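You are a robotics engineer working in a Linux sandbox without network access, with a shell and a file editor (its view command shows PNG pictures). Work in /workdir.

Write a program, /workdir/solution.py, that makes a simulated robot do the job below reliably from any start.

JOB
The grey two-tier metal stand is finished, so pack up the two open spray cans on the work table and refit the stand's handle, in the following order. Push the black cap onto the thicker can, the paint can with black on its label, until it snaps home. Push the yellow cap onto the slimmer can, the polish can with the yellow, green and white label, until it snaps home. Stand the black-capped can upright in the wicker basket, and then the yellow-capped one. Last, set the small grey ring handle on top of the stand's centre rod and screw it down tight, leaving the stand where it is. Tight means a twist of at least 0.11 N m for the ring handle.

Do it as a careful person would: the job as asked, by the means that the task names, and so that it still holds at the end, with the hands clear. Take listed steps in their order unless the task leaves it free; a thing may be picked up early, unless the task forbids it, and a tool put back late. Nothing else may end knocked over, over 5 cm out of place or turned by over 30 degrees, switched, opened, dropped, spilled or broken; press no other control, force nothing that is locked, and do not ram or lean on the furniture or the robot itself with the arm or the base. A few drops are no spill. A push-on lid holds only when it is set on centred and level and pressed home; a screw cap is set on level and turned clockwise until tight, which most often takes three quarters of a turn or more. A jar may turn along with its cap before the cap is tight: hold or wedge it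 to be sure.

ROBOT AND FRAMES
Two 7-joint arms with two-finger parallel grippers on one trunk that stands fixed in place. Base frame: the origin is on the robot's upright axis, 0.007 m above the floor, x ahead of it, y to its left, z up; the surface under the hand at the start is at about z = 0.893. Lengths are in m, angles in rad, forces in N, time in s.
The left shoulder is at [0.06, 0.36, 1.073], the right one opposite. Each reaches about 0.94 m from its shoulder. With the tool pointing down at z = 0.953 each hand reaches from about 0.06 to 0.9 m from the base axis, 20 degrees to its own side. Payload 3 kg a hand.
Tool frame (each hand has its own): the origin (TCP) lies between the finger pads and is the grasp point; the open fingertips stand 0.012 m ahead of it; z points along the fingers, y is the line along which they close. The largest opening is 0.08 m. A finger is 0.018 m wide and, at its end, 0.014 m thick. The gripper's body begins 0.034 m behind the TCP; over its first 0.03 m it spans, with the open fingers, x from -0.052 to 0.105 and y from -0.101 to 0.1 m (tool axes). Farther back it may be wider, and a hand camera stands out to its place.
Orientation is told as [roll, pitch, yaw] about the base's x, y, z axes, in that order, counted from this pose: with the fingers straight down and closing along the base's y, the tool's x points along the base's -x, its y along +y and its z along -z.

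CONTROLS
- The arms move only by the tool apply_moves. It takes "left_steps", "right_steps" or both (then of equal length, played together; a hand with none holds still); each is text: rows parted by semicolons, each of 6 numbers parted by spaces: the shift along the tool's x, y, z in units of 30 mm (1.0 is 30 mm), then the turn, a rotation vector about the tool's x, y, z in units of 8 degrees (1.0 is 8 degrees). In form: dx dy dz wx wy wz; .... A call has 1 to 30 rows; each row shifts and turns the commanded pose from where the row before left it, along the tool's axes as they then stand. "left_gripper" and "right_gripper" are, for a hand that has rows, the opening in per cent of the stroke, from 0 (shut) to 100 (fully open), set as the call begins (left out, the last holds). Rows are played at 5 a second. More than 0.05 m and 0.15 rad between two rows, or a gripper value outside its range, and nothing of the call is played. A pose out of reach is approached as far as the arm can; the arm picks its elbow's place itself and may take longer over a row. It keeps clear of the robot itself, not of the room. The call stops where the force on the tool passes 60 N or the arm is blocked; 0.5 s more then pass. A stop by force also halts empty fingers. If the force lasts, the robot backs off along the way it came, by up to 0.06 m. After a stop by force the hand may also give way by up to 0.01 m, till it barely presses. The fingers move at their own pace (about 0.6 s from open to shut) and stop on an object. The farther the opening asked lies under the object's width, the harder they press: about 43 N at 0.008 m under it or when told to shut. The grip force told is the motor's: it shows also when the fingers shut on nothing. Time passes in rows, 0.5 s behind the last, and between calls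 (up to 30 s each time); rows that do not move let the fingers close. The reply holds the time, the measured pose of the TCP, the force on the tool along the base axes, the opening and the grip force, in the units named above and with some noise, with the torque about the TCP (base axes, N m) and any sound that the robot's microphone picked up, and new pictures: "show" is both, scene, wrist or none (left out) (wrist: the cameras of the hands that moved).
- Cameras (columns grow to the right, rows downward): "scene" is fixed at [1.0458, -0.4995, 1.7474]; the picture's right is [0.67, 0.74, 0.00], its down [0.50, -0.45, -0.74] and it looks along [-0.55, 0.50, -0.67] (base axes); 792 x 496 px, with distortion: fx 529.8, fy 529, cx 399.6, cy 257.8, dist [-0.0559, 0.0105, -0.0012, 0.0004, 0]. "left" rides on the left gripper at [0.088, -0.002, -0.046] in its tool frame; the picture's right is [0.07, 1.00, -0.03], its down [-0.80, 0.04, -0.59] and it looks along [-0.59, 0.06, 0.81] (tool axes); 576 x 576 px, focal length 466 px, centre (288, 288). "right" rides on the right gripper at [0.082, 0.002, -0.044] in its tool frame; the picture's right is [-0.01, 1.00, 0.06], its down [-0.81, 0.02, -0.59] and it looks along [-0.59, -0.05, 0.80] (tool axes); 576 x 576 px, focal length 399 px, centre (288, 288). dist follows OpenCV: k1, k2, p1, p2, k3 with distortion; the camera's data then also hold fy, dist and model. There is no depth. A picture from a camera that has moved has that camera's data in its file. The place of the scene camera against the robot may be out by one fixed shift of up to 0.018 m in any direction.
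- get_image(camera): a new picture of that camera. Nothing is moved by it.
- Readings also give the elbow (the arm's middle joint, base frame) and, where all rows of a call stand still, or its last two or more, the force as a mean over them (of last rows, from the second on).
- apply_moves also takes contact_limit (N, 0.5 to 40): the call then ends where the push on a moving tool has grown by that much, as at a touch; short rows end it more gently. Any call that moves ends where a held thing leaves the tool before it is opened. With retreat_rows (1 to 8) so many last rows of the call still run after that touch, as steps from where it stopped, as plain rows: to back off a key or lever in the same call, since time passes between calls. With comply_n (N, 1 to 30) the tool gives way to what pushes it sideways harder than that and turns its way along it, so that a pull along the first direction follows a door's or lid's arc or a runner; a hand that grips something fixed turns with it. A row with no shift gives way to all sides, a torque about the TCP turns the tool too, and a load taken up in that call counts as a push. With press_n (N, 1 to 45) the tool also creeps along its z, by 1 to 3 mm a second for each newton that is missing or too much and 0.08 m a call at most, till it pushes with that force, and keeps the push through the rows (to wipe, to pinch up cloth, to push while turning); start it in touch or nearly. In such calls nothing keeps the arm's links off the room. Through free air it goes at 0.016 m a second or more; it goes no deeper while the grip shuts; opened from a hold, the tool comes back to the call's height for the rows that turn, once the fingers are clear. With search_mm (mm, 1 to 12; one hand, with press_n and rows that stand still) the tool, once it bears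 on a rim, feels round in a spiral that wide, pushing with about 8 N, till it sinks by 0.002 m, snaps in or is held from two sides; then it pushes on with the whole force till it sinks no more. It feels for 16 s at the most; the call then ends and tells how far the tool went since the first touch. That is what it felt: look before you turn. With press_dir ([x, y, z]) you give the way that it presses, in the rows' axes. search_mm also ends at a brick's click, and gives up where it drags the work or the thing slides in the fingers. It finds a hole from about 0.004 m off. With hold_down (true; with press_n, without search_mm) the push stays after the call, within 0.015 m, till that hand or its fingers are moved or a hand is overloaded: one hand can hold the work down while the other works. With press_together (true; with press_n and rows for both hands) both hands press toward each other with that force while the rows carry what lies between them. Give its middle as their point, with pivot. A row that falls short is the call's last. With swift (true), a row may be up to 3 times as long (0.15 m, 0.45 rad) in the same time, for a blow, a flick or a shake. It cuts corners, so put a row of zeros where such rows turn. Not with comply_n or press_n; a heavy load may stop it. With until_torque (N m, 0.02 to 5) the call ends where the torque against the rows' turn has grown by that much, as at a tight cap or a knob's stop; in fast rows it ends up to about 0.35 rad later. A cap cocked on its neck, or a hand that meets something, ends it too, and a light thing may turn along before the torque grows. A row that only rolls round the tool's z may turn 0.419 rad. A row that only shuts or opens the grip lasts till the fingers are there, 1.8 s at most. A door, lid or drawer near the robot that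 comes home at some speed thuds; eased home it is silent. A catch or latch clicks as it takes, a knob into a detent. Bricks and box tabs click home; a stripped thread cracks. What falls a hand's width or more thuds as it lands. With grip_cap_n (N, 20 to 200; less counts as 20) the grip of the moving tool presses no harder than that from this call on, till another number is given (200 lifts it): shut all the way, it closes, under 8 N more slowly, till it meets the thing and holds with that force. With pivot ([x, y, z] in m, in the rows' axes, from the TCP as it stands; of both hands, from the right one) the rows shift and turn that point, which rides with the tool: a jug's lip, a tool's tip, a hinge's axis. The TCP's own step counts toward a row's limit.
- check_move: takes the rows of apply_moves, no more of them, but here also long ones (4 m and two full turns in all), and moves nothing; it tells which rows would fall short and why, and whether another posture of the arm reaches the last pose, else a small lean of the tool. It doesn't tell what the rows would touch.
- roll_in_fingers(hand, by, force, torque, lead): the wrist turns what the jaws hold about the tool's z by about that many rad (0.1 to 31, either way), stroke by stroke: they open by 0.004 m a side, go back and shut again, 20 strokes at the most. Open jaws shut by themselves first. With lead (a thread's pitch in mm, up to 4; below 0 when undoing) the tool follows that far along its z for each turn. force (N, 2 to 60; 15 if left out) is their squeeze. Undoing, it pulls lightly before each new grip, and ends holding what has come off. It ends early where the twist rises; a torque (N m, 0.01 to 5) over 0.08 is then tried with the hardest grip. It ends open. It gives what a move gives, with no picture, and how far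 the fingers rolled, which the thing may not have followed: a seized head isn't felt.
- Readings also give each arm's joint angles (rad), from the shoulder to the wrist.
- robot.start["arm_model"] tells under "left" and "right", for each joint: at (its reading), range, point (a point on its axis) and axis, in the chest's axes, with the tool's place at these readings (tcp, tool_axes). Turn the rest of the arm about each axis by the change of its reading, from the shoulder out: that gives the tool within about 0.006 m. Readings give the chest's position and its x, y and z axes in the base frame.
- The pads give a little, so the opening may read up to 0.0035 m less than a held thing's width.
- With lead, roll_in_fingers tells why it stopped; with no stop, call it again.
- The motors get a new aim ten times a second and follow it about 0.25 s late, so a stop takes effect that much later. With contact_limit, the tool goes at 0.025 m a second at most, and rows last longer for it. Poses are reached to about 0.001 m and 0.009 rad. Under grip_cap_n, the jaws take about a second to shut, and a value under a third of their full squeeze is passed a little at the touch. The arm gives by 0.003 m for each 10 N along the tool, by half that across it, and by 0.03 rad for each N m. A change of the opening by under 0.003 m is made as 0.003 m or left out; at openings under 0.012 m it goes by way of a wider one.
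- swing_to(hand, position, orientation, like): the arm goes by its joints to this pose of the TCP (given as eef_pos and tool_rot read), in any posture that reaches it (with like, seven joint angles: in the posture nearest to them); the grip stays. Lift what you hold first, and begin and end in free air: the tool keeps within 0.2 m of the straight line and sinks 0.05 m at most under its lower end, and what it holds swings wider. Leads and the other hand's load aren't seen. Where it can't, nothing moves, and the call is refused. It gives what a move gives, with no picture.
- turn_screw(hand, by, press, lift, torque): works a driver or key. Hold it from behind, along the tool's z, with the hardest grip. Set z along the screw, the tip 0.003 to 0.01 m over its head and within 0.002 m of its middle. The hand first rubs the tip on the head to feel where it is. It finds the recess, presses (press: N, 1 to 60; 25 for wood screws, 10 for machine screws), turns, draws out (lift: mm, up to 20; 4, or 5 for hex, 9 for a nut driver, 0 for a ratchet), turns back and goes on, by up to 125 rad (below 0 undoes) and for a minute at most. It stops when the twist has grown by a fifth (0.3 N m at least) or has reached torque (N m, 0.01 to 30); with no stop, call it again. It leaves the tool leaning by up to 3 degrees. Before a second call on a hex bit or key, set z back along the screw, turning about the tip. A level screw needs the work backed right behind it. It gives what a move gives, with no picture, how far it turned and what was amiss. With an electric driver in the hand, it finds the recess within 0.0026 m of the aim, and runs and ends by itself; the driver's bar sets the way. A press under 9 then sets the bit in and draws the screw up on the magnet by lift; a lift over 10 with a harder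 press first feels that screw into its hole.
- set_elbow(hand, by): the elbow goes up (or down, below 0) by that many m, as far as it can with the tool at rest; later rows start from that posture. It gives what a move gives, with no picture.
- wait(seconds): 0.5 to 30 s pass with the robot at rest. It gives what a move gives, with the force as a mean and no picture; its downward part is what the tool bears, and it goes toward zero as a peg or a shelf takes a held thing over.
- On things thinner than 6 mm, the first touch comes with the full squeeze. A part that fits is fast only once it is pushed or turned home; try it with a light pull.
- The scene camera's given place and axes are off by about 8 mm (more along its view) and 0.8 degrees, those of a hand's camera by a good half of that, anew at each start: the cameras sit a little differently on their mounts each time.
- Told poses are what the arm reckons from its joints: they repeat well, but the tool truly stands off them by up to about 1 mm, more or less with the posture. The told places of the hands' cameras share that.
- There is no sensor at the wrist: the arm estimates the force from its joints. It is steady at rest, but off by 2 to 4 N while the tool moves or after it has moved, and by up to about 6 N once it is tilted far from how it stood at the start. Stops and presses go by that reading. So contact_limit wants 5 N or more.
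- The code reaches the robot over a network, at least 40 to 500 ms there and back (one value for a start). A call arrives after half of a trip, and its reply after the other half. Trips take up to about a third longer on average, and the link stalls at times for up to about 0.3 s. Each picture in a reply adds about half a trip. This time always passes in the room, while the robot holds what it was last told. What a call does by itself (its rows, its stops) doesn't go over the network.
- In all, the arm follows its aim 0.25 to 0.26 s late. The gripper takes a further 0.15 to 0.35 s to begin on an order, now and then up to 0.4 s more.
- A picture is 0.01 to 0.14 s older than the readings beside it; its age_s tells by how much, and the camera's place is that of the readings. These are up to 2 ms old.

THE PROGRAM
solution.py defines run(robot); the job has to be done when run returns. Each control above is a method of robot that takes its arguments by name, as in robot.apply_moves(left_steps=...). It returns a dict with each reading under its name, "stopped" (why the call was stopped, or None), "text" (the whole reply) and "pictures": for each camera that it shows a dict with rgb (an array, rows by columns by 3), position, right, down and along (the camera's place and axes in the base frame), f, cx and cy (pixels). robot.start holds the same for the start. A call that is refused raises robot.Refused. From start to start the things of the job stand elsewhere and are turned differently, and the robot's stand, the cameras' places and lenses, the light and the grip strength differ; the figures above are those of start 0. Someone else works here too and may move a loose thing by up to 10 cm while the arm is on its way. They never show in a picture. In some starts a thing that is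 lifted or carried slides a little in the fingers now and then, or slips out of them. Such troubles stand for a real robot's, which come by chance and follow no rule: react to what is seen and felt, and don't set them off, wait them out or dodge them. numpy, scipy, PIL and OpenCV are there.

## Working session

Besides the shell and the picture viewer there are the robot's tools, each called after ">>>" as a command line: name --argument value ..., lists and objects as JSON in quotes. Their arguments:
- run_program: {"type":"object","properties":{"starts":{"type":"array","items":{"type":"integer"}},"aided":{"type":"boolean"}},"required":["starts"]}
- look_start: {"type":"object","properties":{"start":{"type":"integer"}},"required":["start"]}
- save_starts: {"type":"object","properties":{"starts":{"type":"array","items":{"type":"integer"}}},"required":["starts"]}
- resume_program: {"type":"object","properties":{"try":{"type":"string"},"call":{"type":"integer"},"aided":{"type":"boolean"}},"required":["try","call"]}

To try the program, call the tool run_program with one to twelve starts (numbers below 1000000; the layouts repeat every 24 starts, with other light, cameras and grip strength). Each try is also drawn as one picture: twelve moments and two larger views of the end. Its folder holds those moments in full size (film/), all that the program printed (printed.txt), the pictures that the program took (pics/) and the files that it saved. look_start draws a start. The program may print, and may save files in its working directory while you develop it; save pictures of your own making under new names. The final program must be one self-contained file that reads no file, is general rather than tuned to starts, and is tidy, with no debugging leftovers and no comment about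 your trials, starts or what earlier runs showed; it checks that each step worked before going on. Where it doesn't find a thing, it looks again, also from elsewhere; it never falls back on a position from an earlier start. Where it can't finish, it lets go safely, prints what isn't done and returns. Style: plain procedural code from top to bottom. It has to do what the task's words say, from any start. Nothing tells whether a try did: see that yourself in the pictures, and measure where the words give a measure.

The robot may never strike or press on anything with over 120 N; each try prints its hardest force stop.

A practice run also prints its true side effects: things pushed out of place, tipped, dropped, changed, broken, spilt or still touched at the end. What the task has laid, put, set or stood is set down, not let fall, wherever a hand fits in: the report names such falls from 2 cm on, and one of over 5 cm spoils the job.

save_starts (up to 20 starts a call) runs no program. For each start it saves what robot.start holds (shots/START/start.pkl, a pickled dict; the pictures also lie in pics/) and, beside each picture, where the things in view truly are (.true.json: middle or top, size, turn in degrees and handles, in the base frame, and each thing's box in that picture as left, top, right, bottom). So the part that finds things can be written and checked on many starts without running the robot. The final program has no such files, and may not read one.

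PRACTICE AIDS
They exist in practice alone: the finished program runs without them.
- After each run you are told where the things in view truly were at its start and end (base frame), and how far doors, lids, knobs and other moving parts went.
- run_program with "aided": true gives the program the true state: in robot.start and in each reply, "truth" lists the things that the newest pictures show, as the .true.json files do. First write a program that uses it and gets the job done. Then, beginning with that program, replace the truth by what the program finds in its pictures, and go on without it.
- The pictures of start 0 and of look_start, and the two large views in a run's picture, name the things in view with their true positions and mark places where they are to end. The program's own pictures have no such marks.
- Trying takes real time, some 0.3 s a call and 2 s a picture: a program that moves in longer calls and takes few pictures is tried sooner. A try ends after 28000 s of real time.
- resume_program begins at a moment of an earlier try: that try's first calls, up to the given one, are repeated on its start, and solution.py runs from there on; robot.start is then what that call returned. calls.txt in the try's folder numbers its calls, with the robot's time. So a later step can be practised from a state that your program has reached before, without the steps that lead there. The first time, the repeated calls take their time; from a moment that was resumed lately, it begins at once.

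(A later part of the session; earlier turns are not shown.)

View /workdir/tmp/a.png

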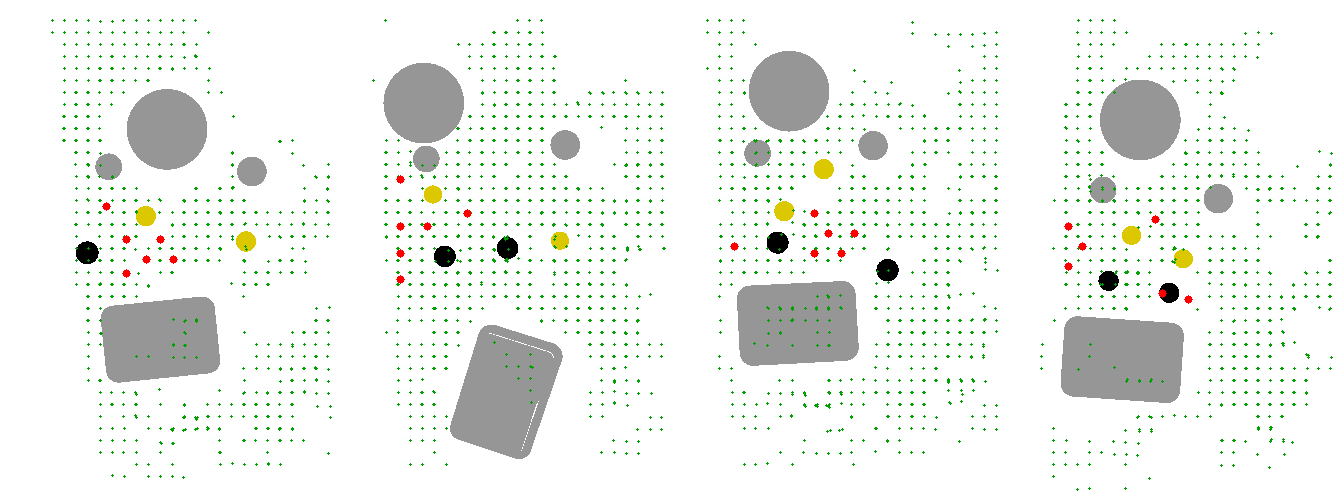

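```bash
cd /workdir && wc -l parts/*.py && cat parts/10_camera.py parts/20_shapes.py parts/25_room.py
```

```text
  240 parts/10_camera.py
  202 parts/20_shapes.py
  196 parts/25_room.py
  144 parts/30_find.py
  123 parts/40_move.py
  130 parts/50_look.py
  206 parts/60_handle.py
  116 parts/70_cans.py
  138 parts/80_ring.py
   14 parts/90_job.py
 1509 total
import itertools
import re

import cv2
import numpy as np
from scipy import ndimage
from scipy.optimize import least_squares
from scipy.spatial.transform import Rotation

HANDS = ("left", "right")
UP = np.array([0.0, 0.0, 1.0])
DOWNWARD = np.diag([-1.0, 1.0, -1.0])

# What the program has found out so far; "table" starts as the rough height that the job names.
WORLD = {"table": 0.9, "bare": None, "errors": {hand: np.zeros(13) for hand in HANDS}, "grey": {},
         "things": {}, "lost": {}}
# The robot, its last readings, its arm model, each camera's pose in its tool's frame, what each hand holds,
# and the sounds heard so far.
STATE = {"robot": None, "reading": None, "model": None, "mount": {}, "held": {}, "heard": []}


# ---------------------------------------------------------------- geometry

def unit(vector):
    vector = np.asarray(vector, float)
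    return vector / np.maximum(np.linalg.norm(vector, axis=-1, keepdims=True), 1e-12)


def turn(vector):
    """Rotation matrix of a rotation vector."""
    return cv2.Rodrigues(np.asarray(vector, float))[0]


def turn_between(start, end):
    """Rotation vector, in base axes, that takes one orientation to another."""
    return Rotation.from_matrix(end @ start.T).as_rotvec()


def frame(z, x):
    """Axes with the given z, and x as near to the given one as it can be."""
    z = unit(z)
    y = unit(np.cross(z, x))
    return np.column_stack([np.cross(y, z), y, z])


def heading(angle):
    return np.array([np.cos(angle), np.sin(angle), 0.0])


def bearing(vector):
    return np.arctan2(vector[1], vector[0])


def wrap(angle):
    return (angle + np.pi) % (2 * np.pi) - np.pi


# ---------------------------------------------------------------- arm model

def arm_chain(hand, joints):
    """Points on and directions of the seven joint axes, and the tool's pose, at these joint angles."""
    model, reading = STATE["model"][hand], STATE["reading"]
    axes, shift = np.array(reading["chest axes"]).T, np.array(reading["chest position"])
    points, directions = [], []
    for point, axis, angle in zip(model["point"], model["axis"], joints - model["at"]):
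        points.append(axes @ point + shift)
        directions.append(axes @ axis)
        axes = axes @ turn(axis * angle)
        shift = points[-1] - axes @ point
    return np.array(points), np.array(directions), axes @ model["tcp"] + shift, axes @ model["tool_axes"].T


def joint_error(chain, offsets, position):
    """Shift and turn that small offsets of the joints give to a place on the hand."""
    return offsets @ np.cross(chain[1], position - chain[0]), turn(offsets @ chain[1])


def read(hand, name):
    return np.array(STATE["reading"][hand + "_" + name])


def told_pose(hand):
    return read(hand, "eef_pos"), Rotation.from_euler("xyz", read(hand, "tool_rot")).as_matrix() @ DOWNWARD


def pose(hand):
    """The tool's position and axes, put right by the joint offsets that the cameras have shown."""
    position, axes = told_pose(hand)
    shift, twist = joint_error(arm_chain(hand, read(hand, "joint angles")), WORLD["errors"][hand][6:], position)
    return position + shift, twist @ axes


# ---------------------------------------------------------------- cameras

def blur(image, width):
    return cv2.GaussianBlur(image.astype(np.float32), (0, 0), width)


def disc(radius):
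    return cv2.getStructuringElement(cv2.MORPH_ELLIPSE, (2 * radius + 1,) * 2)


def wicker_hull(tones):
    """The convex hull of the largest patch that is rough and warm like wicker."""
    rough = blur(np.abs(tones[..., 0] - blur(tones[..., 0], 2)), 2)
    wicker = ((rough > 0.018) & (tones[..., 1] > 0.2) & (tones[..., 1] < 0.9)).astype(np.uint8)
    for operation, radius in ((cv2.MORPH_CLOSE, 3), (cv2.MORPH_OPEN, 2)):
        wicker = cv2.morphologyEx(wicker, operation, disc(radius))
    wicker = cv2.morphologyEx(ndimage.binary_fill_holes(wicker).astype(np.uint8), cv2.MORPH_OPEN, disc(18))
    patches = cv2.findContours(wicker, cv2.RETR_EXTERNAL, cv2.CHAIN_APPROX_SIMPLE)[0]
    hull = np.zeros_like(wicker)
    if patches:
        cv2.fillConvexPoly(hull, cv2.convexHull(max(patches, key=cv2.contourArea)), 1)
    return hull


def tones_of(hand, rgb):
    """Four images: brightness, warmth and greenness against the camera's usual grey, and where wicker shows."""
    red, green, blue = cv2.split(np.log(blur(rgb, 0.8) + 15))
    tones = np.dstack([(red + green + blue) / 3, blur(red - blue, 0.7), blur(green - (red + blue) / 2, 0.7)])
    tones -= WORLD["grey"].setdefault(hand, np.percentile(tones[::8, ::8], 40, axis=(0, 1)))
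    return np.dstack([tones, blur(wicker_hull(tones), 2)])


def make_view(hand, picture):
    """A hand camera's picture with the images that the finders work on."""
    return place_camera({
        "hand": hand, "rgb": picture["rgb"], "tones": tones_of(hand, picture["rgb"]), "f": picture["f"],
        "centre": np.array([picture["cx"], picture["cy"]]) - 0.5, "tool": told_pose(hand),
        "opening": read(hand, "width"), "chain": arm_chain(hand, read(hand, "joint angles")),
        "told": (np.array(picture["position"]), np.column_stack([picture[k] for k in ("right", "down", "along")]))})


def true_camera(view, errors):
    """The camera's pose, given the shift and turn on its mount and the offsets of the arm's joints."""
    position, axes = view["told"]
    shift, twist = joint_error(view["chain"], errors[6:], position)
    return position + axes @ errors[:3] + shift, twist @ axes @ turn(errors[3:6])


def place_camera(view):
    """Set the view's camera pose, and its mask "open" of the pixels that the fingers don't cover."""
    view["position"], view["axes"] = true_camera(view, WORLD["errors"][view["hand"]])
    view["open"] = np.ones(view["rgb"].shape[:2], np.float32)
    for side in (-1, 1):
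        finger = [(x, side * (view["opening"] / 2 + y), z) for x in (-0.011, 0.011)
                  for y, z in ((-0.001, 0.014), (0.017, 0.014), (-0.001, -0.03), (0.03, -0.03))]
        cover(view, view["tool"][0] + np.array(finger) @ view["tool"][1].T)
    return view


def cover(view, points):
    cv2.fillConvexPoly(view["open"], cv2.convexHull(np.round(project(view, points)).astype(np.int32)), 0.0)


def project(view, points):
    local = (points - view["position"]) @ view["axes"]
    pixels = view["f"] * local[..., :2] / np.maximum(local[..., 2:], 1e-4) + view["centre"]
    return np.clip(pixels, -5000, 5000)


def sample(image, pixels):
    """Image values at pixel positions of any shape; zero outside the picture."""
    grid = pixels.reshape(-1, pixels.shape[-2] if pixels.ndim > 1 else 1, 2).astype(np.float32)
    return cv2.remap(image, grid, None, cv2.INTER_LINEAR).reshape(pixels.shape[:-1] + image.shape[2:])


def level_grid(low, high, step, z):
    x, y = np.meshgrid(np.arange(low[0], high[0], step), np.arange(low[1], high[1], step))
    return np.dstack([x, y, np.full_like(x, z)])


def table_texture(view, grid):
    """The view laid flat on the table, and how finely it resolves each place (0 where it does not see it)."""
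    pixels = project(view, grid)
    flat = np.log(sample(blur(view["rgb"], 0.8), pixels) + 10)
    flat = cv2.GaussianBlur(flat, (0, 0), 1) - cv2.GaussianBlur(flat, (0, 0), 5)
    sight = view["position"] - grid
    distance = np.linalg.norm(sight, axis=2)
    steep = sight[..., 2] / distance
    seen = cv2.erode(((sample(view["open"], pixels) > 0.99) & (steep > 0.5)).astype(np.uint8), np.ones((33, 33)))
    return flat, seen * steep / distance


def match_table(views, search):
    """Pairs of views and of rays that meet at one spot of the table's pattern, with weights and the spots."""
    step, half = 0.002, 12
    grid = level_grid((0.25, -0.8), (1.25, 0.7), step, WORLD["table"])
    flats, fineness = zip(*[table_texture(view, grid) for view in views])
    fineness, wide, matches = np.array(fineness), half + search, []
    for row in range(wide, grid.shape[0] - wide, 18):
        for column in range(wide, grid.shape[1] - wide, 18):
            order = [k for k in np.argsort(-fineness[:, row, column]) if fineness[k, row, column] > 0]
            for k in order[1:]:
                patch = flats[order[0]][row - half:row + half + 1, column - half:column + half + 1]
                area = flats[k][row - wide:row + wide + 1, column - wide:column + wide + 1]
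                likeness = cv2.matchTemplate(area, patch, cv2.TM_CCOEFF_NORMED)
                _, peak, _, (u, v) = cv2.minMaxLoc(likeness)
                if peak < 0.8 or min(u, v) == 0 or max(u, v) == 2 * search:
                    continue
                near = likeness[v - 1:v + 2, u - 1:u + 2].astype(float)
                mixed = (near[0, 2] + near[2, 0] - near[0, 0] - near[2, 2]) / 4
                bend = np.array([[2 * peak - near[1, 0] - near[1, 2], mixed], [mixed, 2 * peak - near[0, 1] - near[2, 1]]])
                if np.linalg.eigvalsh(bend)[0] < 0.02:
                    continue
                shift = np.linalg.solve(bend, [near[1, 2] - near[1, 0], near[2, 1] - near[0, 1]]) / 2
                spot = grid[row, column] + np.append(shift + [u - search, v - search], 0) * step
                rays = [(point - views[j]["position"]) @ views[j]["axes"]
                        for j, point in ((order[0], grid[row, column]), (k, spot))]
                matches.append(((order[0], k), rays, np.linalg.cholesky(bend / 0.15).T, spot))
    return [np.array(part) for part in zip(*matches)]


def table_misfit(guess, views, pairs, rays, weights):
    """How far apart matched rays meet the table (mm), followed by a pull of all errors toward zero."""
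    errors = dict(zip(HANDS, guess[1:].reshape(2, 13)))
    positions, axes = map(np.array, zip(*[true_camera(view, errors[view["hand"]]) for view in views]))
    along = np.einsum("npij,npj->npi", axes[pairs], rays)
    spots = positions[pairs] + along * (guess[0] - positions[pairs][..., 2:]) / along[..., 2:]
    apart = np.einsum("nij,nj->ni", weights, spots[:, 0, :2] - spots[:, 1, :2])
    usual = np.tile([0.003, 0.003, 0.007] + [0.006] * 3 + [0.001] * 7, 2)
    return np.append(apart.ravel() / 0.001, np.repeat(guess[1:] / usual / 5, 25))


def calibrate(views):
    """Find the table's height and the errors of the cameras' told places from the table's pattern."""
    for search in (14, 5):
        matches = match_table(views, search)
        if not matches or len(matches[0]) < 60:
            return False
        guess = np.concatenate([[WORLD["table"]]] + [WORLD["errors"][hand] for hand in HANDS])
        best = least_squares(table_misfit, guess, loss="cauchy", x_scale=0.005, xtol=1e-4,
                             args=(views, *matches[:3])).x
        WORLD["table"], WORLD["errors"] = best[0], dict(zip(HANDS, best[1:].reshape(2, 13)))
        for view in views:
            place_camera(view)
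    WORLD["bare"] = matches[3]
    return True


# ---------------------------------------------------------------- shapes and their outlines

def lathe(profile, axes=None, core=(0, 0)):
    """A turned part, or with core one that runs round a rectangle of these half sides (mm).

    Profile rows run upward on the outside: radius and height in mm, then 1 for a visible crease.
    """
    profile = np.array(profile, float)
    radius, height = profile[:, 0] / 1000, profile[:, 1] / 1000
    return {"radius": radius, "height": height, "crease": profile[:, 2] > 0, "core": np.array(core) / 1000,
            "normal": unit(np.column_stack([np.diff(height), -np.diff(radius)])),
            "axes": np.eye(3) if axes is None else axes}


def arc(radius, height, bend, first, last):
    """Profile rows along a bend round the given middle; angles in degrees, with 0 pointing outward."""
    angles = np.radians(np.arange(first, last + 1, 22.5))
    return [(radius + bend * np.cos(angle), height + bend * np.sin(angle), 0) for angle in angles]


def can_shape(colour, radius, top):
    body = [(0, 0, 0), (radius - 1, 0, 0), (radius, 3, 0), (radius, top - 34.6, 1)]
    dome = [(radius - 1.5, top - 32, 0), (0.77 * radius, top - 21, 0), (16.5, top - 15, 0)]
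    valve = [(16, top - 12, 1), (7.8, top - 12, 0), (7.8, top - 2, 0), (7, top - 1, 0), (0, top - 1, 0)]
    return {"parts": [lathe(body + dome + valve)], "radius": radius / 1000 + 0.001, "height": top / 1000,
            "solid": [(radius + 1, 0, top - 32), (0.8 * radius, 0, top - 21), (17, 0, top - 12), (8, 0, top)],
            "colour": (colour, 0.005, 0.01), "grip": (0.09, (top - 31) / 1000)}


def cap_shape(colour, radius, top, foot=0):
    profile = [(0, 0, 0), (radius + 0.7, 0, 0)] + [(radius + 0.7, foot, 1)] * (foot > 0)
    return {"parts": [lathe(profile + arc(radius - 6, top - 6, 6, 0, 90) + [(0, top, 0)])],
            "radius": radius / 1000 + 0.001, "height": top / 1000, "solid": [(radius + 1, 0, top)],
            "colour": (colour, top / 1000 - 0.04, top / 1000),
            "grip": (0.09, (foot - 13) / 1000) if foot else (0.012, (top - 12) / 1000)}


def drum(radius, bottom, top):
    return lathe([(0, bottom, 0), (radius, bottom, 0), (radius, top, 1), (0, top, 0)])


RING_RADIUS, WIRE_RADIUS, HUB_END = 0.0245, 0.003, 0.0415
HUB = [(0, 29, 0), (7.2, 29, 0), (8.2, 32, 0), (7.2, 41.3, 0), (0, 41.3, 0)]
BASKET_CORE = np.array([0.14, 0.0825])

# Each thing at scale 1: the parts that give its outline, its radius and height, the cylinders that it fills
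# (radius, bottom and top in mm), a band of its telling colour, the band that it may be held by, and the weights
# of the tones that its edges show in. A thing's position is the middle of its foot and its z runs along its
# axis; the ring's position is the middle of its loop and its x points to its hub.
SHAPES = {
    "black can": can_shape("black", 31.8, 179),
    "yellow can": can_shape("yellow", 27.8, 198),
    "black cap": cap_shape("black", 31.6, 52),
    "yellow cap": cap_shape("yellow", 27.7, 53),
    "black capped can": cap_shape("black", 31.6, 201, foot=149),
    "yellow capped can": cap_shape("yellow", 27.7, 220, foot=167),
    "tin": {"parts": [drum(43, 0, 95)], "radius": 0.0435, "height": 0.098, "solid": [(44, 0, 98)]},
    "stand": {"parts": [drum(94.8, 203, 240), drum(4.5, 208, 300)], "radius": 0.121, "height": 0.3,
              "solid": [(76, 0, 62), (121, 58, 105), (96, 200, 243), (6, 0, 300)]},
    "ring": {"parts": [lathe(arc(24.5, 0, 2.9, -90, 292.5)), lathe(HUB, frame([1, 0, 0], UP))],
             "radius": HUB_END, "height": 0.012, "solid": [(40, -4, 7)], "tones": (0.5, 4, 2, 0)},
    "basket": {"parts": [lathe([(42, 0, 0)] + arc(33, 123, 7, 0, 90) + [(0, 130, 0)],
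                               core=1000 * BASKET_CORE)], "radius": 0.2, "height": 0.13, "tones": (0, 0, 0, 1)},
}


def make_thing(name, position, axes=None, scale=1.0):
< truncated lines 320-365 >
... pieces = [[half @ part["axes"].T for half in part_outline(part, eye @ part["axes"])]
              for part in SHAPES[thing["name"]]["parts"]]
    points, tangents = (np.vstack(half) for half in zip(*pieces))
    pixels = project(view, to_base(thing, points))
    along = unit(project(view, to_base(thing, points + 0.001 * tangents)) - pixels)
    return points, pixels, along[:, ::-1] * [1, -1]


def outline(thing, view):
    """The part of the outline that lies in the picture, and its share of the whole."""
    points, pixels, normals = whole_outline(thing, view)
    seen = sample(view["open"], pixels) > 0.99
    return points[seen], pixels[seen], normals[seen], seen.mean()


def edge_strength(edge):
    return np.clip(edge / 0.04 - 0.4, 0, 1)


def nearest_edges(view, weights, pixels, normals, reach):
    """For each outline point, how many pixels off along its normal the best edge lies, and its strength."""
    steps = np.arange(-np.ceil(reach) - 2, np.ceil(reach) + 2.1, 0.5)
    line = pixels[:, None] + steps[:, None] * normals[:, None]
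    sideways = 1.5 * normals[:, None, ::-1] * [1, -1]
    one, middle, other = (sample(view["tones"], line + k * sideways) * weights for k in (-1, 0, 1))
    across = np.linalg.norm(np.gradient((one + middle + other) / 3, 0.5, axis=1), axis=2)
    inside = sum(sample(view["open"], line + k * sideways) for k in (-1, 1)) > 1.99
    edge = (across - np.linalg.norm(one - other, axis=2) / 3) * ndimage.minimum_filter1d(inside, 7, axis=1)
    edge = ndimage.gaussian_filter1d(edge, 1.0, axis=1)
    peaks = (edge >= np.roll(edge, 1, axis=1)) & (edge >= np.roll(edge, -1, axis=1)) & (np.abs(steps) <= reach)
    worth = peaks * np.clip(edge, 0, 0.15) * np.exp(-(steps / reach) ** 2)
    rows, best = np.arange(len(pixels)), np.clip(worth.argmax(axis=1), 1, len(steps) - 2)
    low, top, high = (edge[rows, best + k] for k in (-1, 0, 1))
    fine = np.clip(0.25 * (high - low) / np.maximum(2 * top - low - high, 1e-6), -0.25, 0.25)
    return steps[best] + fine, edge_strength(top * peaks[rows, best])


# The entries of a change (see changed) that a fit may vary.
SLIDE, RISE, TILT, SPIN, SIZE, SIDES = (0, 1), (2,), (3, 4), (5,), (6,), (7, 8)


def changed(thing, change):
    """The thing shifted (0-2), turned about the base's axes (3-5), scaled (6) and stretched sideways (7, 8)."""
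    return dict(thing, position=thing["position"] + change[:3], axes=turn(change[3:6]) @ thing["axes"],
                scale=thing["scale"] * (1 + change[6]) * (1 + np.append(change[7:], 0)))


def fit_outline(thing, views, free, reaches=(0.008, 0.006, 0.004, 0.003, 0.002)):
    """Move a thing till its outline lies on the pictures' edges, looking for them within each reach in turn.

    The result's "support" holds, for each view that shows it, the share of its outline that found an edge.
    """
    nudges = np.eye(9)[list(free)] * [1, 1, 1, 20, 20, 20, 10, 10, 10] * 0.001
    for reach in reaches:
        slopes, gaps, weights, support = [], [], [], []
        for view in views:
            points, pixels, normals, share = outline(thing, view)
            if share < 0.25:
                continue
            fineness = view["f"] / max(np.linalg.norm(to_base(thing, points.mean(axis=0)) - view["position"]), 0.05)
            gap, strength = nearest_edges(view, tone_weights(thing), pixels, normals, max(2.0, reach * fineness))
            close = max(0.9, 0.4 * reaches[-1] * fineness)
            support.append(np.mean(strength * (np.abs(gap) < 1.3 * close)))
            slopes.append(np.column_stack([np.sum((project(view, to_base(changed(thing, nudge), points)) - pixels)
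                                                  * normals, axis=1) for nudge in nudges]) / close)
            gaps.append(gap / close)
            weights.append(strength)
        if not support:
            return dict(thing, support=np.zeros(0))
        slope, gap, weight = np.vstack(slopes), np.concatenate(gaps), np.concatenate(weights)
        step = np.zeros(len(nudges))
        for width in (8.0, 4.0, 2.0, 1.0, 0.7, 0.7):
            trust = slope.T * weight / (1 + ((gap - slope @ step) / width) ** 2)
            step = np.linalg.solve(trust @ slope + 0.2 * np.eye(len(step)), trust @ gap)
        thing = dict(changed(thing, step @ nudges), support=np.array(support))
    return thing


def backing(thing, count=3):
    """Mean support in the best few views; a missing view counts as none."""
    return np.sort(thing["support"])[::-1][:count].sum() / count


def fit_best(guesses, views, free, reaches):
    """The best fit from among the few guesses that lie nearest to edges as they are."""
    rated = [fit_outline(guess, views, free[:1], reaches[:1])["support"].sum() for guess in guesses]
    fits = [fit_outline(guesses[k], views, free, reaches) for k in sorted({0, *np.argsort(rated)[-4:]})]
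    return max(fits, key=lambda thing: thing["support"].sum() + 0.03 * (thing is fits[0]))


# ---------------------------------------------------------------- room and reach

def other_hand(hand):
    return HANDS[hand == "left"]


def all_but(*names):
    return [thing for name, thing in WORLD["things"].items() if name not in names]


def outside(one, other):
    """Distance to a box, from how far a point lies beyond two of its sides; below zero inside it."""
    return np.hypot(np.maximum(one, 0), np.maximum(other, 0)) + np.minimum(np.maximum(one, other), 0)


def distance_to(thing, points):
    """How far points lie outside a thing; below zero inside it."""
    x, y, z = np.moveaxis((points - thing["position"]) @ thing["axes"] / thing["scale"], -1, 0)
    if thing["name"] == "basket":
        out, level = outside(np.abs(x) - BASKET_CORE[0], np.abs(y) - BASKET_CORE[1]), np.clip(z, 0.0, 0.123)
        return np.minimum(np.hypot(out - 0.013 - 0.16 * level, z - level) - 0.008, outside(out - 0.015, z - 0.008))
    out = np.hypot(x, y)
    return np.min([outside(out - radius, np.maximum(bottom - z, z - top))
                   for radius, bottom, top in np.array(SHAPES[thing["name"]]["solid"]) / 1000], axis=0)


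def block(low, high, counts, radius=0.0):
    """Balls (x, y, z, radius) on a lattice from one corner to the other."""
    steps = [np.linspace(a, b, count) for a, b, count in zip(low, high, counts)]
    return np.stack(np.meshgrid(*steps, [radius]), axis=-1).reshape(-1, 4)


PALM = block((-0.021, -0.05, -0.034), (0.021, 0.05, -0.034), (7, 15, 1))
HAND_BODY = np.vstack([block((-0.016, -0.093, -0.085), (0.016, 0.093, -0.043), (3, 13, 3), 0.009),
                       [(-0.04, 0, -0.055, 0.02), (0.05, 0, -0.07, 0.018), (0.09, 0, -0.055, 0.023)],
                       block((0, -0.068, -0.12), (0, 0.068, -0.12), (1, 2, 1), 0.027),
                       block((0, 0, -0.245), (0, 0, -0.12), (1, 1, 6), 0.047)])


def hand_balls(opening):
    """The hand and wrist as balls in the tool's frame."""
    inner = opening / 2
    finger = np.vstack([block((-0.009, inner, 0.0), (0.009, inner + 0.014, 0.012), (2, 2, 2)),
                        block((-0.01, inner, -0.03), (0.01, inner + 0.026, -0.015), (2, 3, 2))])
    return np.vstack([finger, finger * [1, -1, 1, 1], HAND_BODY])


def thing_balls(thing):
    """Points on a thing's outside, as balls without size."""
    rings = [heading(angle) * radius + UP * height
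             for radius, bottom, top in np.array(SHAPES[thing["name"]]["solid"][:1]) / 1000
             for height in np.linspace(bottom, top, 2 + int((top - bottom) / 0.025))
             for angle in np.arange(0, 6.2, np.pi / 6)]
    return np.column_stack([to_base(thing, np.array(rings)), np.zeros(len(rings))])


def shoulder(hand):
    reading = STATE["reading"]
    return np.array(reading["chest position"]) + STATE["model"][hand]["point"][0] @ np.array(reading["chest axes"])


def lean_and_spin(hand, position, axes):
    """An orientation as a lean away from straight down and a spin about the upright that the wrist can take."""
    lean = unit(np.cross(-UP, axes[:, 2])) * np.arccos(np.clip(-axes[2, 2], -1, 1))
    middle = bearing(position - 0.2 * axes[:, 2] - shoulder(hand)) + wrist_middle(hand)
    return lean, middle + wrap(bearing(-turn(-lean) @ axes[:, 0]) - middle)


def wrist_middle(hand):
    model = STATE["model"][hand]
    return np.sign(model["axis"][6, 2]) * model["range"][6].mean()


def oriented(lean, spin):
    return turn(lean) @ turn(UP * spin) @ DOWNWARD


def dot(a, b):
    return np.sum(a * b, axis=-1, keepdims=True)


def angle_about(axis, start, end):
    return np.arctan2(dot(np.cross(start, end), axis), dot(start, end))[..., 0]


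def arm_shape(hand, poses):
    """The arm with its elbow up, for each pose of the tool.

    Gives its links as balls, the twist, bend and spin of its wrist, and how far (m) it stays within its reach.
    """
    upper, lower, start = 0.3266, 0.3928, shoulder(hand)
    positions, axes = map(np.array, zip(*poses))
    along = axes[..., 2]
    back = positions - 0.207 * along
    outward = unit((back - start) * [1, 1, 0])
    crank = usual = outward - (along - UP) * dot(outward, along) / (1.000001 - along[:, 2:])
    for _ in range(3):
        wrist = back - 0.088 * crank
        span, line = np.linalg.norm(wrist - start, axis=1, keepdims=True), unit(wrist - start)
        over = unit(UP - line * line[:, 2:])
        dip = np.arccos(np.clip((span ** 2 + lower ** 2 - upper ** 2) / (2 * span * lower), -1, 1))
        forearm = line * np.cos(dip + 0.212) - over * np.sin(dip + 0.212)
        across = forearm - dot(forearm, along) * along
        crank = unit(across + usual * np.maximum(0.7 - np.sqrt(dot(across, across)), 0))
    elbow = wrist - lower * (line * np.cos(dip) - over * np.sin(dip))
    sideways, hinge = np.cross(over, line), np.cross(crank, along)
    twist, bend = angle_about(forearm, sideways, hinge), angle_about(hinge, forearm, along)
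    spin = wrap(angle_about(-along, crank, -axes[..., 0]) - wrist_middle(hand))
    spare = np.min([0.718 - span[:, 0], span[:, 0] - 0.26, dot(wrist - start, outward)[:, 0] - 0.12,
                    (2.4 - abs(twist)) / 10, (1.6 - abs(bend - 1.3)) / 10, (2.7 - abs(spin)) / 10], axis=0)
    middles = [elbow - 0.05 * sideways, elbow + 0.05 * sideways, wrist + 0.04 * crank]
    middles += [wrist + aside * hinge - behind * forearm for aside, behind in
                ((0, 0), (0.04, 0), (0.075, 0), (0.065, 0.07), (0.05, 0.14), (0.01, 0.2), (0, 0.26), (0, 0.32))]
    balls = np.dstack([np.stack(middles, axis=1), np.full((len(poses), len(middles)), 0.058)])
    return balls, (twist, bend, spin), spare


def effort(hand, poses):
    """How awkward each pose is for the arm, and how far the hand has to spin for it."""
    _, (twist, bend, spin), spare = arm_shape(hand, [*poses, pose(hand)])
    lean = np.arccos(np.clip([-axes[2, 2] for _, axes in poses], -1, 1))
    strain = 0.25 * abs(twist) + np.maximum(abs(bend - 1.6) - 0.7, 0) + 0.03 * spin ** 2
    return 0.25 * lean + (strain + 0.05 * abs(spin - spin[-1]) + 15 * np.maximum(0.035 - spare, 0))[:-1]


def placed(balls, poses):
    """Balls in the tool's frame as they lie in the base frame, for each pose of the tool."""
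    positions, axes = map(np.array, zip(*poses))
    return np.dstack([positions[:, None] + balls[:, :3] @ axes.transpose(0, 2, 1),
                      np.tile(balls[:, 3], (len(poses), 1))])


def margins(hand, poses, balls, things, other_arm=True):
    """For each pose of a hand, the gap between it and all around it, and its spare reach.

    balls are the hand and its load in the tool's frame. Fingertips and loads may come down to the table.
    The table beyond the stand is taken to be full of tall things.
    """
    arms, _, spare = arm_shape(hand, poses)
    both = np.hstack([placed(balls, poses), arms])
    points, radii = both[..., :3], both[..., 3]
    above = points[..., 2] - WORLD["table"]
    gaps = [np.where(radii > 0, above, 0.03 + 8 * above)] + [distance_to(thing, points) for thing in things]
    if "stand" in WORLD["things"]:
        beyond = max(0.6, WORLD["things"]["stand"]["position"][1] + 0.16)
        gaps.append(np.maximum(np.maximum(beyond - points[..., 1], 0.3 - points[..., 0]), above - 0.55))
    gap = (np.min(gaps, axis=0) - radii).min(axis=1)
    if other_arm:
        resting, few = [pose(other_hand(hand))], both[:, ::-2]
        arm = np.hstack([placed(HAND_BODY[::-2], resting), arm_shape(other_hand(hand), resting)[0]])[0]
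        apart = np.linalg.norm(few[:, :, None, :3] - arm[:, :3], axis=-1) - few[:, :, None, 3] - arm[:, 3]
        gap = np.minimum(gap, apart.min(axis=(1, 2)) - 0.02)
    return gap, spare


def between(hand, start, end, step, sweep):
    """Poses on the straight way from start to end, with the end but not the start."""
    (lean, spin), (end_lean, end_spin) = lean_and_spin(hand, *start), lean_and_spin(hand, *end)
    angle = np.linalg.norm(end_lean - lean) + abs(end_spin - spin)
    count = int(np.ceil(max(1.0, np.linalg.norm(end[0] - start[0]) / step, angle / sweep)))
    return [(start[0] + k * (end[0] - start[0]), oriented(lean + k * (end_lean - lean), spin + k * (end_spin - spin)))
            for k in np.arange(1, count + 1) / count]


def detours(start, end):
    """Pairs of places by which to go from start to end, the shorter and lower ways first."""
    top = max(start[2], end[2])
    ways = [(start, end)] + [(start + UP * (level - start[2]), end + UP * (level - end[2]))
                             for level in top + np.arange(0, 0.42, 0.03)]
    chance = np.random.default_rng(0)
    for size in np.linspace(0.03, 0.22, 260):
        first, last = (place + size * (chance.normal(size=3) * [1, 1, 0] + UP * chance.uniform(0, 1.6))
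                       for place in (start, end))
        ways.append([(first, last), (first, first), (last, last), (first, end + (first - end) * UP)][len(ways) % 4])
    return sorted(ways, key=lambda way: np.linalg.norm(np.diff([start, *way, end], axis=0) * [1, 1, 2], axis=1).sum())


def route(hand, start, end, balls, things):
    """Poses that lead a hand from start to end with room to spare, or None."""
    (first_gap, last_gap), spare = margins(hand, [start, end], balls, things)
    for room in (0.03, 0.012):
        for first, last in detours(start[0], end[0]):
            stops = [start, (first, start[1]), (last, end[1]), end]
            for leg in (1, 0, 2):
                poses = between(hand, stops[leg], stops[leg + 1], 0.025, 0.25)
                gaps, spares = margins(hand, poses, balls, things)
                gone, left = (np.array([np.linalg.norm(at[0] - tip[0]) for at in poses]) for tip in (start, end))
                needed = np.minimum(room, np.minimum(first_gap + 0.1 * gone, last_gap + 0.1 * left) - 0.006)
                needed = np.maximum(needed, min(first_gap, last_gap, 0.006) - 0.001)
                if np.any(gaps < needed) or spares.min() < min(0.0, spare.min()):
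                    break
            else:
                return stops[1:]
    return None
```

```bash
cd /workdir && cat parts/30_find.py parts/40_move.py
```

```text
# ---------------------------------------------------------------- finding things

WORK_AREA = np.array([[0.28, -0.85], [1.15, 0.6]])


def edge_maps(view, weights, slack):
    """For eight directions, how well each pixel lies within slack pixels of an edge that stands out."""
    tones = view["tones"] * weights
    dx, dy = (cv2.Sobel(tones, cv2.CV_32F, k, 1 - k, scale=0.125) for k in (1, 0))
    xx, xy, yy = (np.einsum("ijk,ijk->ij", a, b) for a, b in ((dx, dx), (dx, dy), (dy, dy)))
    slopes = [np.sqrt(np.abs(xx * c * c + 2 * xy * c * s + yy * s * s))
              for c, s, _ in (heading(k * np.pi / 8).tolist() for k in range(8))]
    maps = [cv2.dilate(edge_strength(blur(slopes[k] - slopes[k - 4], 0.8)), disc(slack)) for k in range(8)]
    clutter = cv2.blur(sum(maps) / 8, (31, 31))
    return [(strength - clutter) * view["open"] for strength in maps]


def tile_scores(guess, view, maps, tile):
    """How well the guess's outline meets the view's edges at each spot of a small tile of the table."""
    middle = tile.mean(axis=(0, 1))
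    placed = dict(guess, position=guess["position"] + middle)
    points, _, normals = whole_outline(placed, view)
    some = np.linspace(0, len(points) - 1, 56).astype(int)
    facing = np.round(np.arctan2(normals[some, 1], normals[some, 0]) * 8 / np.pi).astype(int) % 8
    local = ((to_base(placed, points[some]) - view["position"]) @ view["axes"]).astype(np.float32)
    local = local[:, None, None] + ((tile - middle) @ view["axes"]).astype(np.float32)
    pixels = local[..., :2] * (view["f"] / np.maximum(local[..., 2:], 0.02)) + view["centre"].astype(np.float32)
    return sum(sample(maps[k], pixels[facing == k]).sum(axis=0) for k in np.unique(facing)) / len(some)


def scan(guesses, views, areas, count, step):
    """Slide the guesses over areas of the table; for each area, the few places where one meets the most edges."""
    grids = [level_grid(area[0], area[1], step, 0.0) for area in areas]
    scores = [np.zeros((len(guesses), len(views)) + grid.shape[:2], np.float32) for grid in grids]
    middle = to_base(guesses[0], UP * SHAPES[guesses[0]["name"]]["height"] / 2) * UP
    for v, view in enumerate(views):
        maps = None
        for grid, score in zip(grids, scores):
            for row, column in np.ndindex(*(-(-side // 30) for side in grid.shape[:2])):
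                cells = np.s_[30 * row:30 * row + 30, 30 * column:30 * column + 30]
                if not sample(view["open"], project(view, grid[cells][::3, ::3] + middle)).any():
                    continue
                if maps is None:
                    slack = 0.6 * step * view["f"] / max((view["position"] - middle)[2], 0.15)
                    maps = edge_maps(view, tone_weights(guesses[0]), int(max(slack, 1)))
                for g, guess in enumerate(guesses):
                    score[g, v][cells] = tile_scores(guess, view, maps, grid[cells])
    found = []
    for grid, score in zip(grids, scores):
        score = np.sort(score, axis=1)[:, -4:].mean(axis=1)
        best = score.max(axis=0)
        peaks = np.argwhere((best == ndimage.maximum_filter(best, 11)) & (best > 0.02))
        for row, column in sorted(peaks, key=lambda cell: -best[tuple(cell)])[:count]:
            guess = guesses[score[:, row, column].argmax()]
            found.append(dict(guess, position=guess["position"] + grid[row, column]))
    return found


def around(position, distance):
    return position[:2] + np.array([[-distance], [distance]])


def colour_share(thing, views):
    """How much of the thing's telling band has its colour, in the views that show it best."""
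    if "colour" not in SHAPES[thing["name"]]:
        return 1.0
    colour, low, high = SHAPES[thing["name"]]["colour"]
    shares = [0.0]
    for view in views:
        towards = bearing((view["position"] - thing["position"]) @ thing["axes"])
        band = [heading(towards + angle) * (SHAPES[thing["name"]]["radius"] - 0.002) + UP * height
                for angle in np.linspace(-1, 1, 7) for height in np.linspace(low, high, 4)]
        pixels = project(view, to_base(thing, np.array(band)))
        tones, seen = sample(view["tones"], pixels), sample(view["open"], pixels) > 0.99
        right = tones[:, 1] > 0.5 if colour == "yellow" else (tones[:, 0] < -0.35) & (tones[:, 1] < 0.2)
        if seen.mean() > 0.3:
            shares.append(right[seen].mean())
    return np.mean(sorted(shares)[-max(1, len(shares) // 3):])


def merit(thing, views):
    """How surely a fitted thing is what it is taken for, from 0 to 1."""
    likely_size = np.all(np.abs(thing["scale"] - 1) < 0.16)
    return backing(thing, (len(views) + 3) // 4) * min(1.0, 0.2 + 1.2 * colour_share(thing, views)) * likely_size


def flat_ring(place, direction):
    """The ring as it lies on the table, its thick hub raising that side a little."""
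    hub = unit(heading(direction) + 0.087 * UP)
    return make_thing("ring", [place[0], place[1], WORLD["table"] + 0.0055], frame(UP - hub[2] * hub, hub))


def find_standing(name, views, area=WORK_AREA, scale=None):
    """Candidates for a thing in its usual way of standing or lying on the table, best first."""
    guess = make_thing(name, UP * WORLD["table"], scale=1.0 if scale is None else scale)
    variants, free = [guess], SLIDE
    if name == "ring":
        variants, free = [flat_ring((0, 0), angle) for angle in np.arange(0, 6.2, 0.13)], SLIDE + SPIN
        guess = variants[0]
    elif scale is None:
        variants, free = [dict(guess, scale=size * np.ones(3)) for size in np.arange(0.9, 1.11, 0.02)], SLIDE + SIZE
    places = [around(rough["position"], 0.015) for rough in scan([guess], views, [area], 5, 0.004)]
    found = [fit_outline(fine, views, free, (0.003, 0.003, 0.002, 0.002))
             for fine in scan(variants, views, places, 1, 0.0015)]
    found = [dict(thing, merit=merit(thing, views)) for thing in found if has_room(thing)]
    return sorted(found, key=lambda thing: -thing["merit"])


def has_room(thing):
    """Whether a candidate stands clear of the things that are known to be there."""
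    middle = to_base(thing, UP[None] * SHAPES[thing["name"]]["height"] / 2)
    return all(distance_to(other, middle)[0] > 0.005 for other in all_but(thing["name"]))


def find_basket(views):
    """The basket with its size and tilt, from where the views agree on wicker; None if they show none."""
    step = 0.005
    grid = level_grid((0.2, -1.0), (1.2, 0.4), step, WORLD["table"] + 0.11)
    pixels = [project(view, grid) for view in views]
    seen = np.array([sample(view["open"], spots) for view, spots in zip(views, pixels)])
    wicker = np.array([sample(view["tones"], spots)[..., 3] for view, spots in zip(views, pixels)])
    labels, count = ndimage.label((wicker * seen).sum(axis=0) > 0.6 * seen.sum(axis=0) + 0.2)
    if not count:
        return None
    cells = grid[labels == 1 + np.argmax(np.bincount(labels.ravel())[1:])][:, :2]
    middle, sides, degrees = cv2.minAreaRect(cells.astype(np.float32))
    if min(sides) < 0.12:
        return None
    along = np.radians(degrees) + np.pi / 2 * (sides[1] > sides[0])
    size = [np.clip(max(sides) / 0.36, 0.9, 1.1), np.clip(min(sides) / 0.245, 0.9, 1.1), 1.0]
    return fit_basket(make_thing("basket", [*middle, WORLD["table"]], frame(UP, heading(along)), size), views)


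def fit_basket(basket, views):
    """Fit the basket's rim; its depth then follows from its lowest corner resting on the table."""
    basket = fit_outline(basket, views, SLIDE + SPIN + SIDES, (0.05, 0.04, 0.03))
    basket = fit_outline(basket, views, SLIDE + RISE + TILT + SPIN + SIDES, (0.03, 0.025, 0.02, 0.015, 0.01, 0.008))
    normal, rim = basket["axes"][:, 2], to_base(basket, UP * SHAPES["basket"]["height"])
    foot = WORLD["table"] + np.abs(basket["axes"][2, :2]) @ (BASKET_CORE + 0.01)
    depth = (rim[2] - foot) / normal[2]
    return dict(basket, position=rim - depth * normal, merit=backing(basket, (len(views) + 3) // 4),
                scale=np.append(basket["scale"][:2], depth / SHAPES["basket"]["height"]))


# ---------------------------------------------------------------- moving

def act(control, **arguments):
    STATE["reading"] = getattr(STATE["robot"], control)(**arguments)
    for sounds in re.findall("heard:(.*)", STATE["reading"]["text"]):
        STATE["heard"] += re.findall(r"\w+", sounds)
    return STATE["reading"]


def rows_through(hand, stops, step, sweep):
    """Rows that take the hand from where it is through these poses."""
    poses = [pose(hand)]
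    for stop in stops:
        poses += between(hand, poses[-1], stop, step, sweep)
    return [np.concatenate([(b[0] - a[0]) @ a[1] / 0.03, turn_between(a[1], b[1]) @ a[1] / np.radians(8)])
            for a, b in zip(poses, poses[1:])]


def still(count):
    return [np.zeros(6)] * count


def play(rows, **options):
    """Play rows for one or both hands, in as many calls as it takes, up to the first stop."""
    length = max(len(some) for some in rows.values())
    for first in range(0, length, 30):
        steps = {hand + "_steps": "; ".join(" ".join("%.5f" % value for value in row)
                                            for row in (some + still(length - len(some)))[first:first + 30])
                 for hand, some in rows.items()}
        if act("apply_moves", **steps, **options)["stopped"]:
            break
    return STATE["reading"]


def move(hand, *stops, step=0.035, sweep=0.13, **options):
    return play({hand: rows_through(hand, stops, step, sweep)}, **options)


def shifted(at, shift):
    return at[0] + shift, at[1]


def backed(at, distance):
    return shifted(at, -distance * at[1][:, 2])


def set_fingers(hand, opening):
    """Open or shut the fingers and wait for them; gives the opening that they reach."""
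    play({hand: still(1)}, **{hand + "_gripper": min(100.0, 100 * opening / 0.08)})
    return read(hand, "width")


def in_frame(thing, at):
    """A thing as it lies in a frame with this pose."""
    return dict(thing, position=(thing["position"] - at[0]) @ at[1], axes=at[1].T @ thing["axes"])


def from_frame(thing, at):
    return dict(thing, position=at[0] + at[1] @ thing["position"], axes=at[1] @ thing["axes"])


def tool_for(held, goal):
    """The tool's pose that brings a thing, as it lies in the hand, to the pose of goal."""
    axes = goal["axes"] @ held["axes"].T
    return goal["position"] - axes @ held["position"], axes


def holder(name):
    return next((hand for hand, load in STATE["held"].items() if load["name"] == name), None)


def held_thing(hand):
    return from_frame(STATE["held"][hand], pose(hand))


def loaded_hand(hand):
    load = [thing_balls(STATE["held"][hand])] if hand in STATE["held"] else []
    return np.vstack([hand_balls(read(hand, "width"))] + load)


def check_load(hand):
    """Give up the step if what the hand held is gone."""
    if hand in STATE["held"]:
        if STATE["reading"]["stopped"]:
            act("wait", seconds=0.5)
        if read(hand, "width") < 0.5 * STATE["held"][hand]["width"]:
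            thing = held_thing(hand)
            del STATE["held"][hand]
            WORLD["lost"][thing["name"]] = thing
            raise RuntimeError("the %s slipped out of the fingers" % thing["name"])


def go(hand, *stops, **options):
    """Move through free air, and give up the step unless the hand arrives with its load."""
    stopped = move(hand, *stops, **options)["stopped"]
    check_load(hand)
    if stopped:
        raise RuntimeError("the %s hand was stopped: %s" % (hand, stopped))
    position, axes = pose(hand)
    if np.linalg.norm(position - stops[-1][0]) > 0.012 or np.linalg.norm(turn_between(axes, stops[-1][1])) > 0.08:
        raise RuntimeError("the %s hand did not reach its place" % hand)


def in_reach(hand, stops):
    """Whether the arm itself says that it can follow these poses."""
    rows = rows_through(hand, stops, 0.3, 0.5)
    text = "; ".join(" ".join("%.5f" % value for value in row) for row in rows[:30])
    return "fall short" not in STATE["robot"].check_move(**{hand + "_steps": text})["text"]


def travel(hand, choices):
    """Go round all obstacles to the first of the choices that can be reached, and tell which it was.

    A choice is a list of poses: the hand goes to the first, and must be able to go on through the rest.
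    """
    for index, poses in enumerate(choices[:12]):
        stops = route(hand, pose(hand), poses[0], loaded_hand(hand), all_but())
        if stops and in_reach(hand, stops + poses[1:]):
            go(hand, *stops, step=0.025 if hand in STATE["held"] else 0.04)
            return index
    raise RuntimeError("the %s hand finds no free way" % hand)
```

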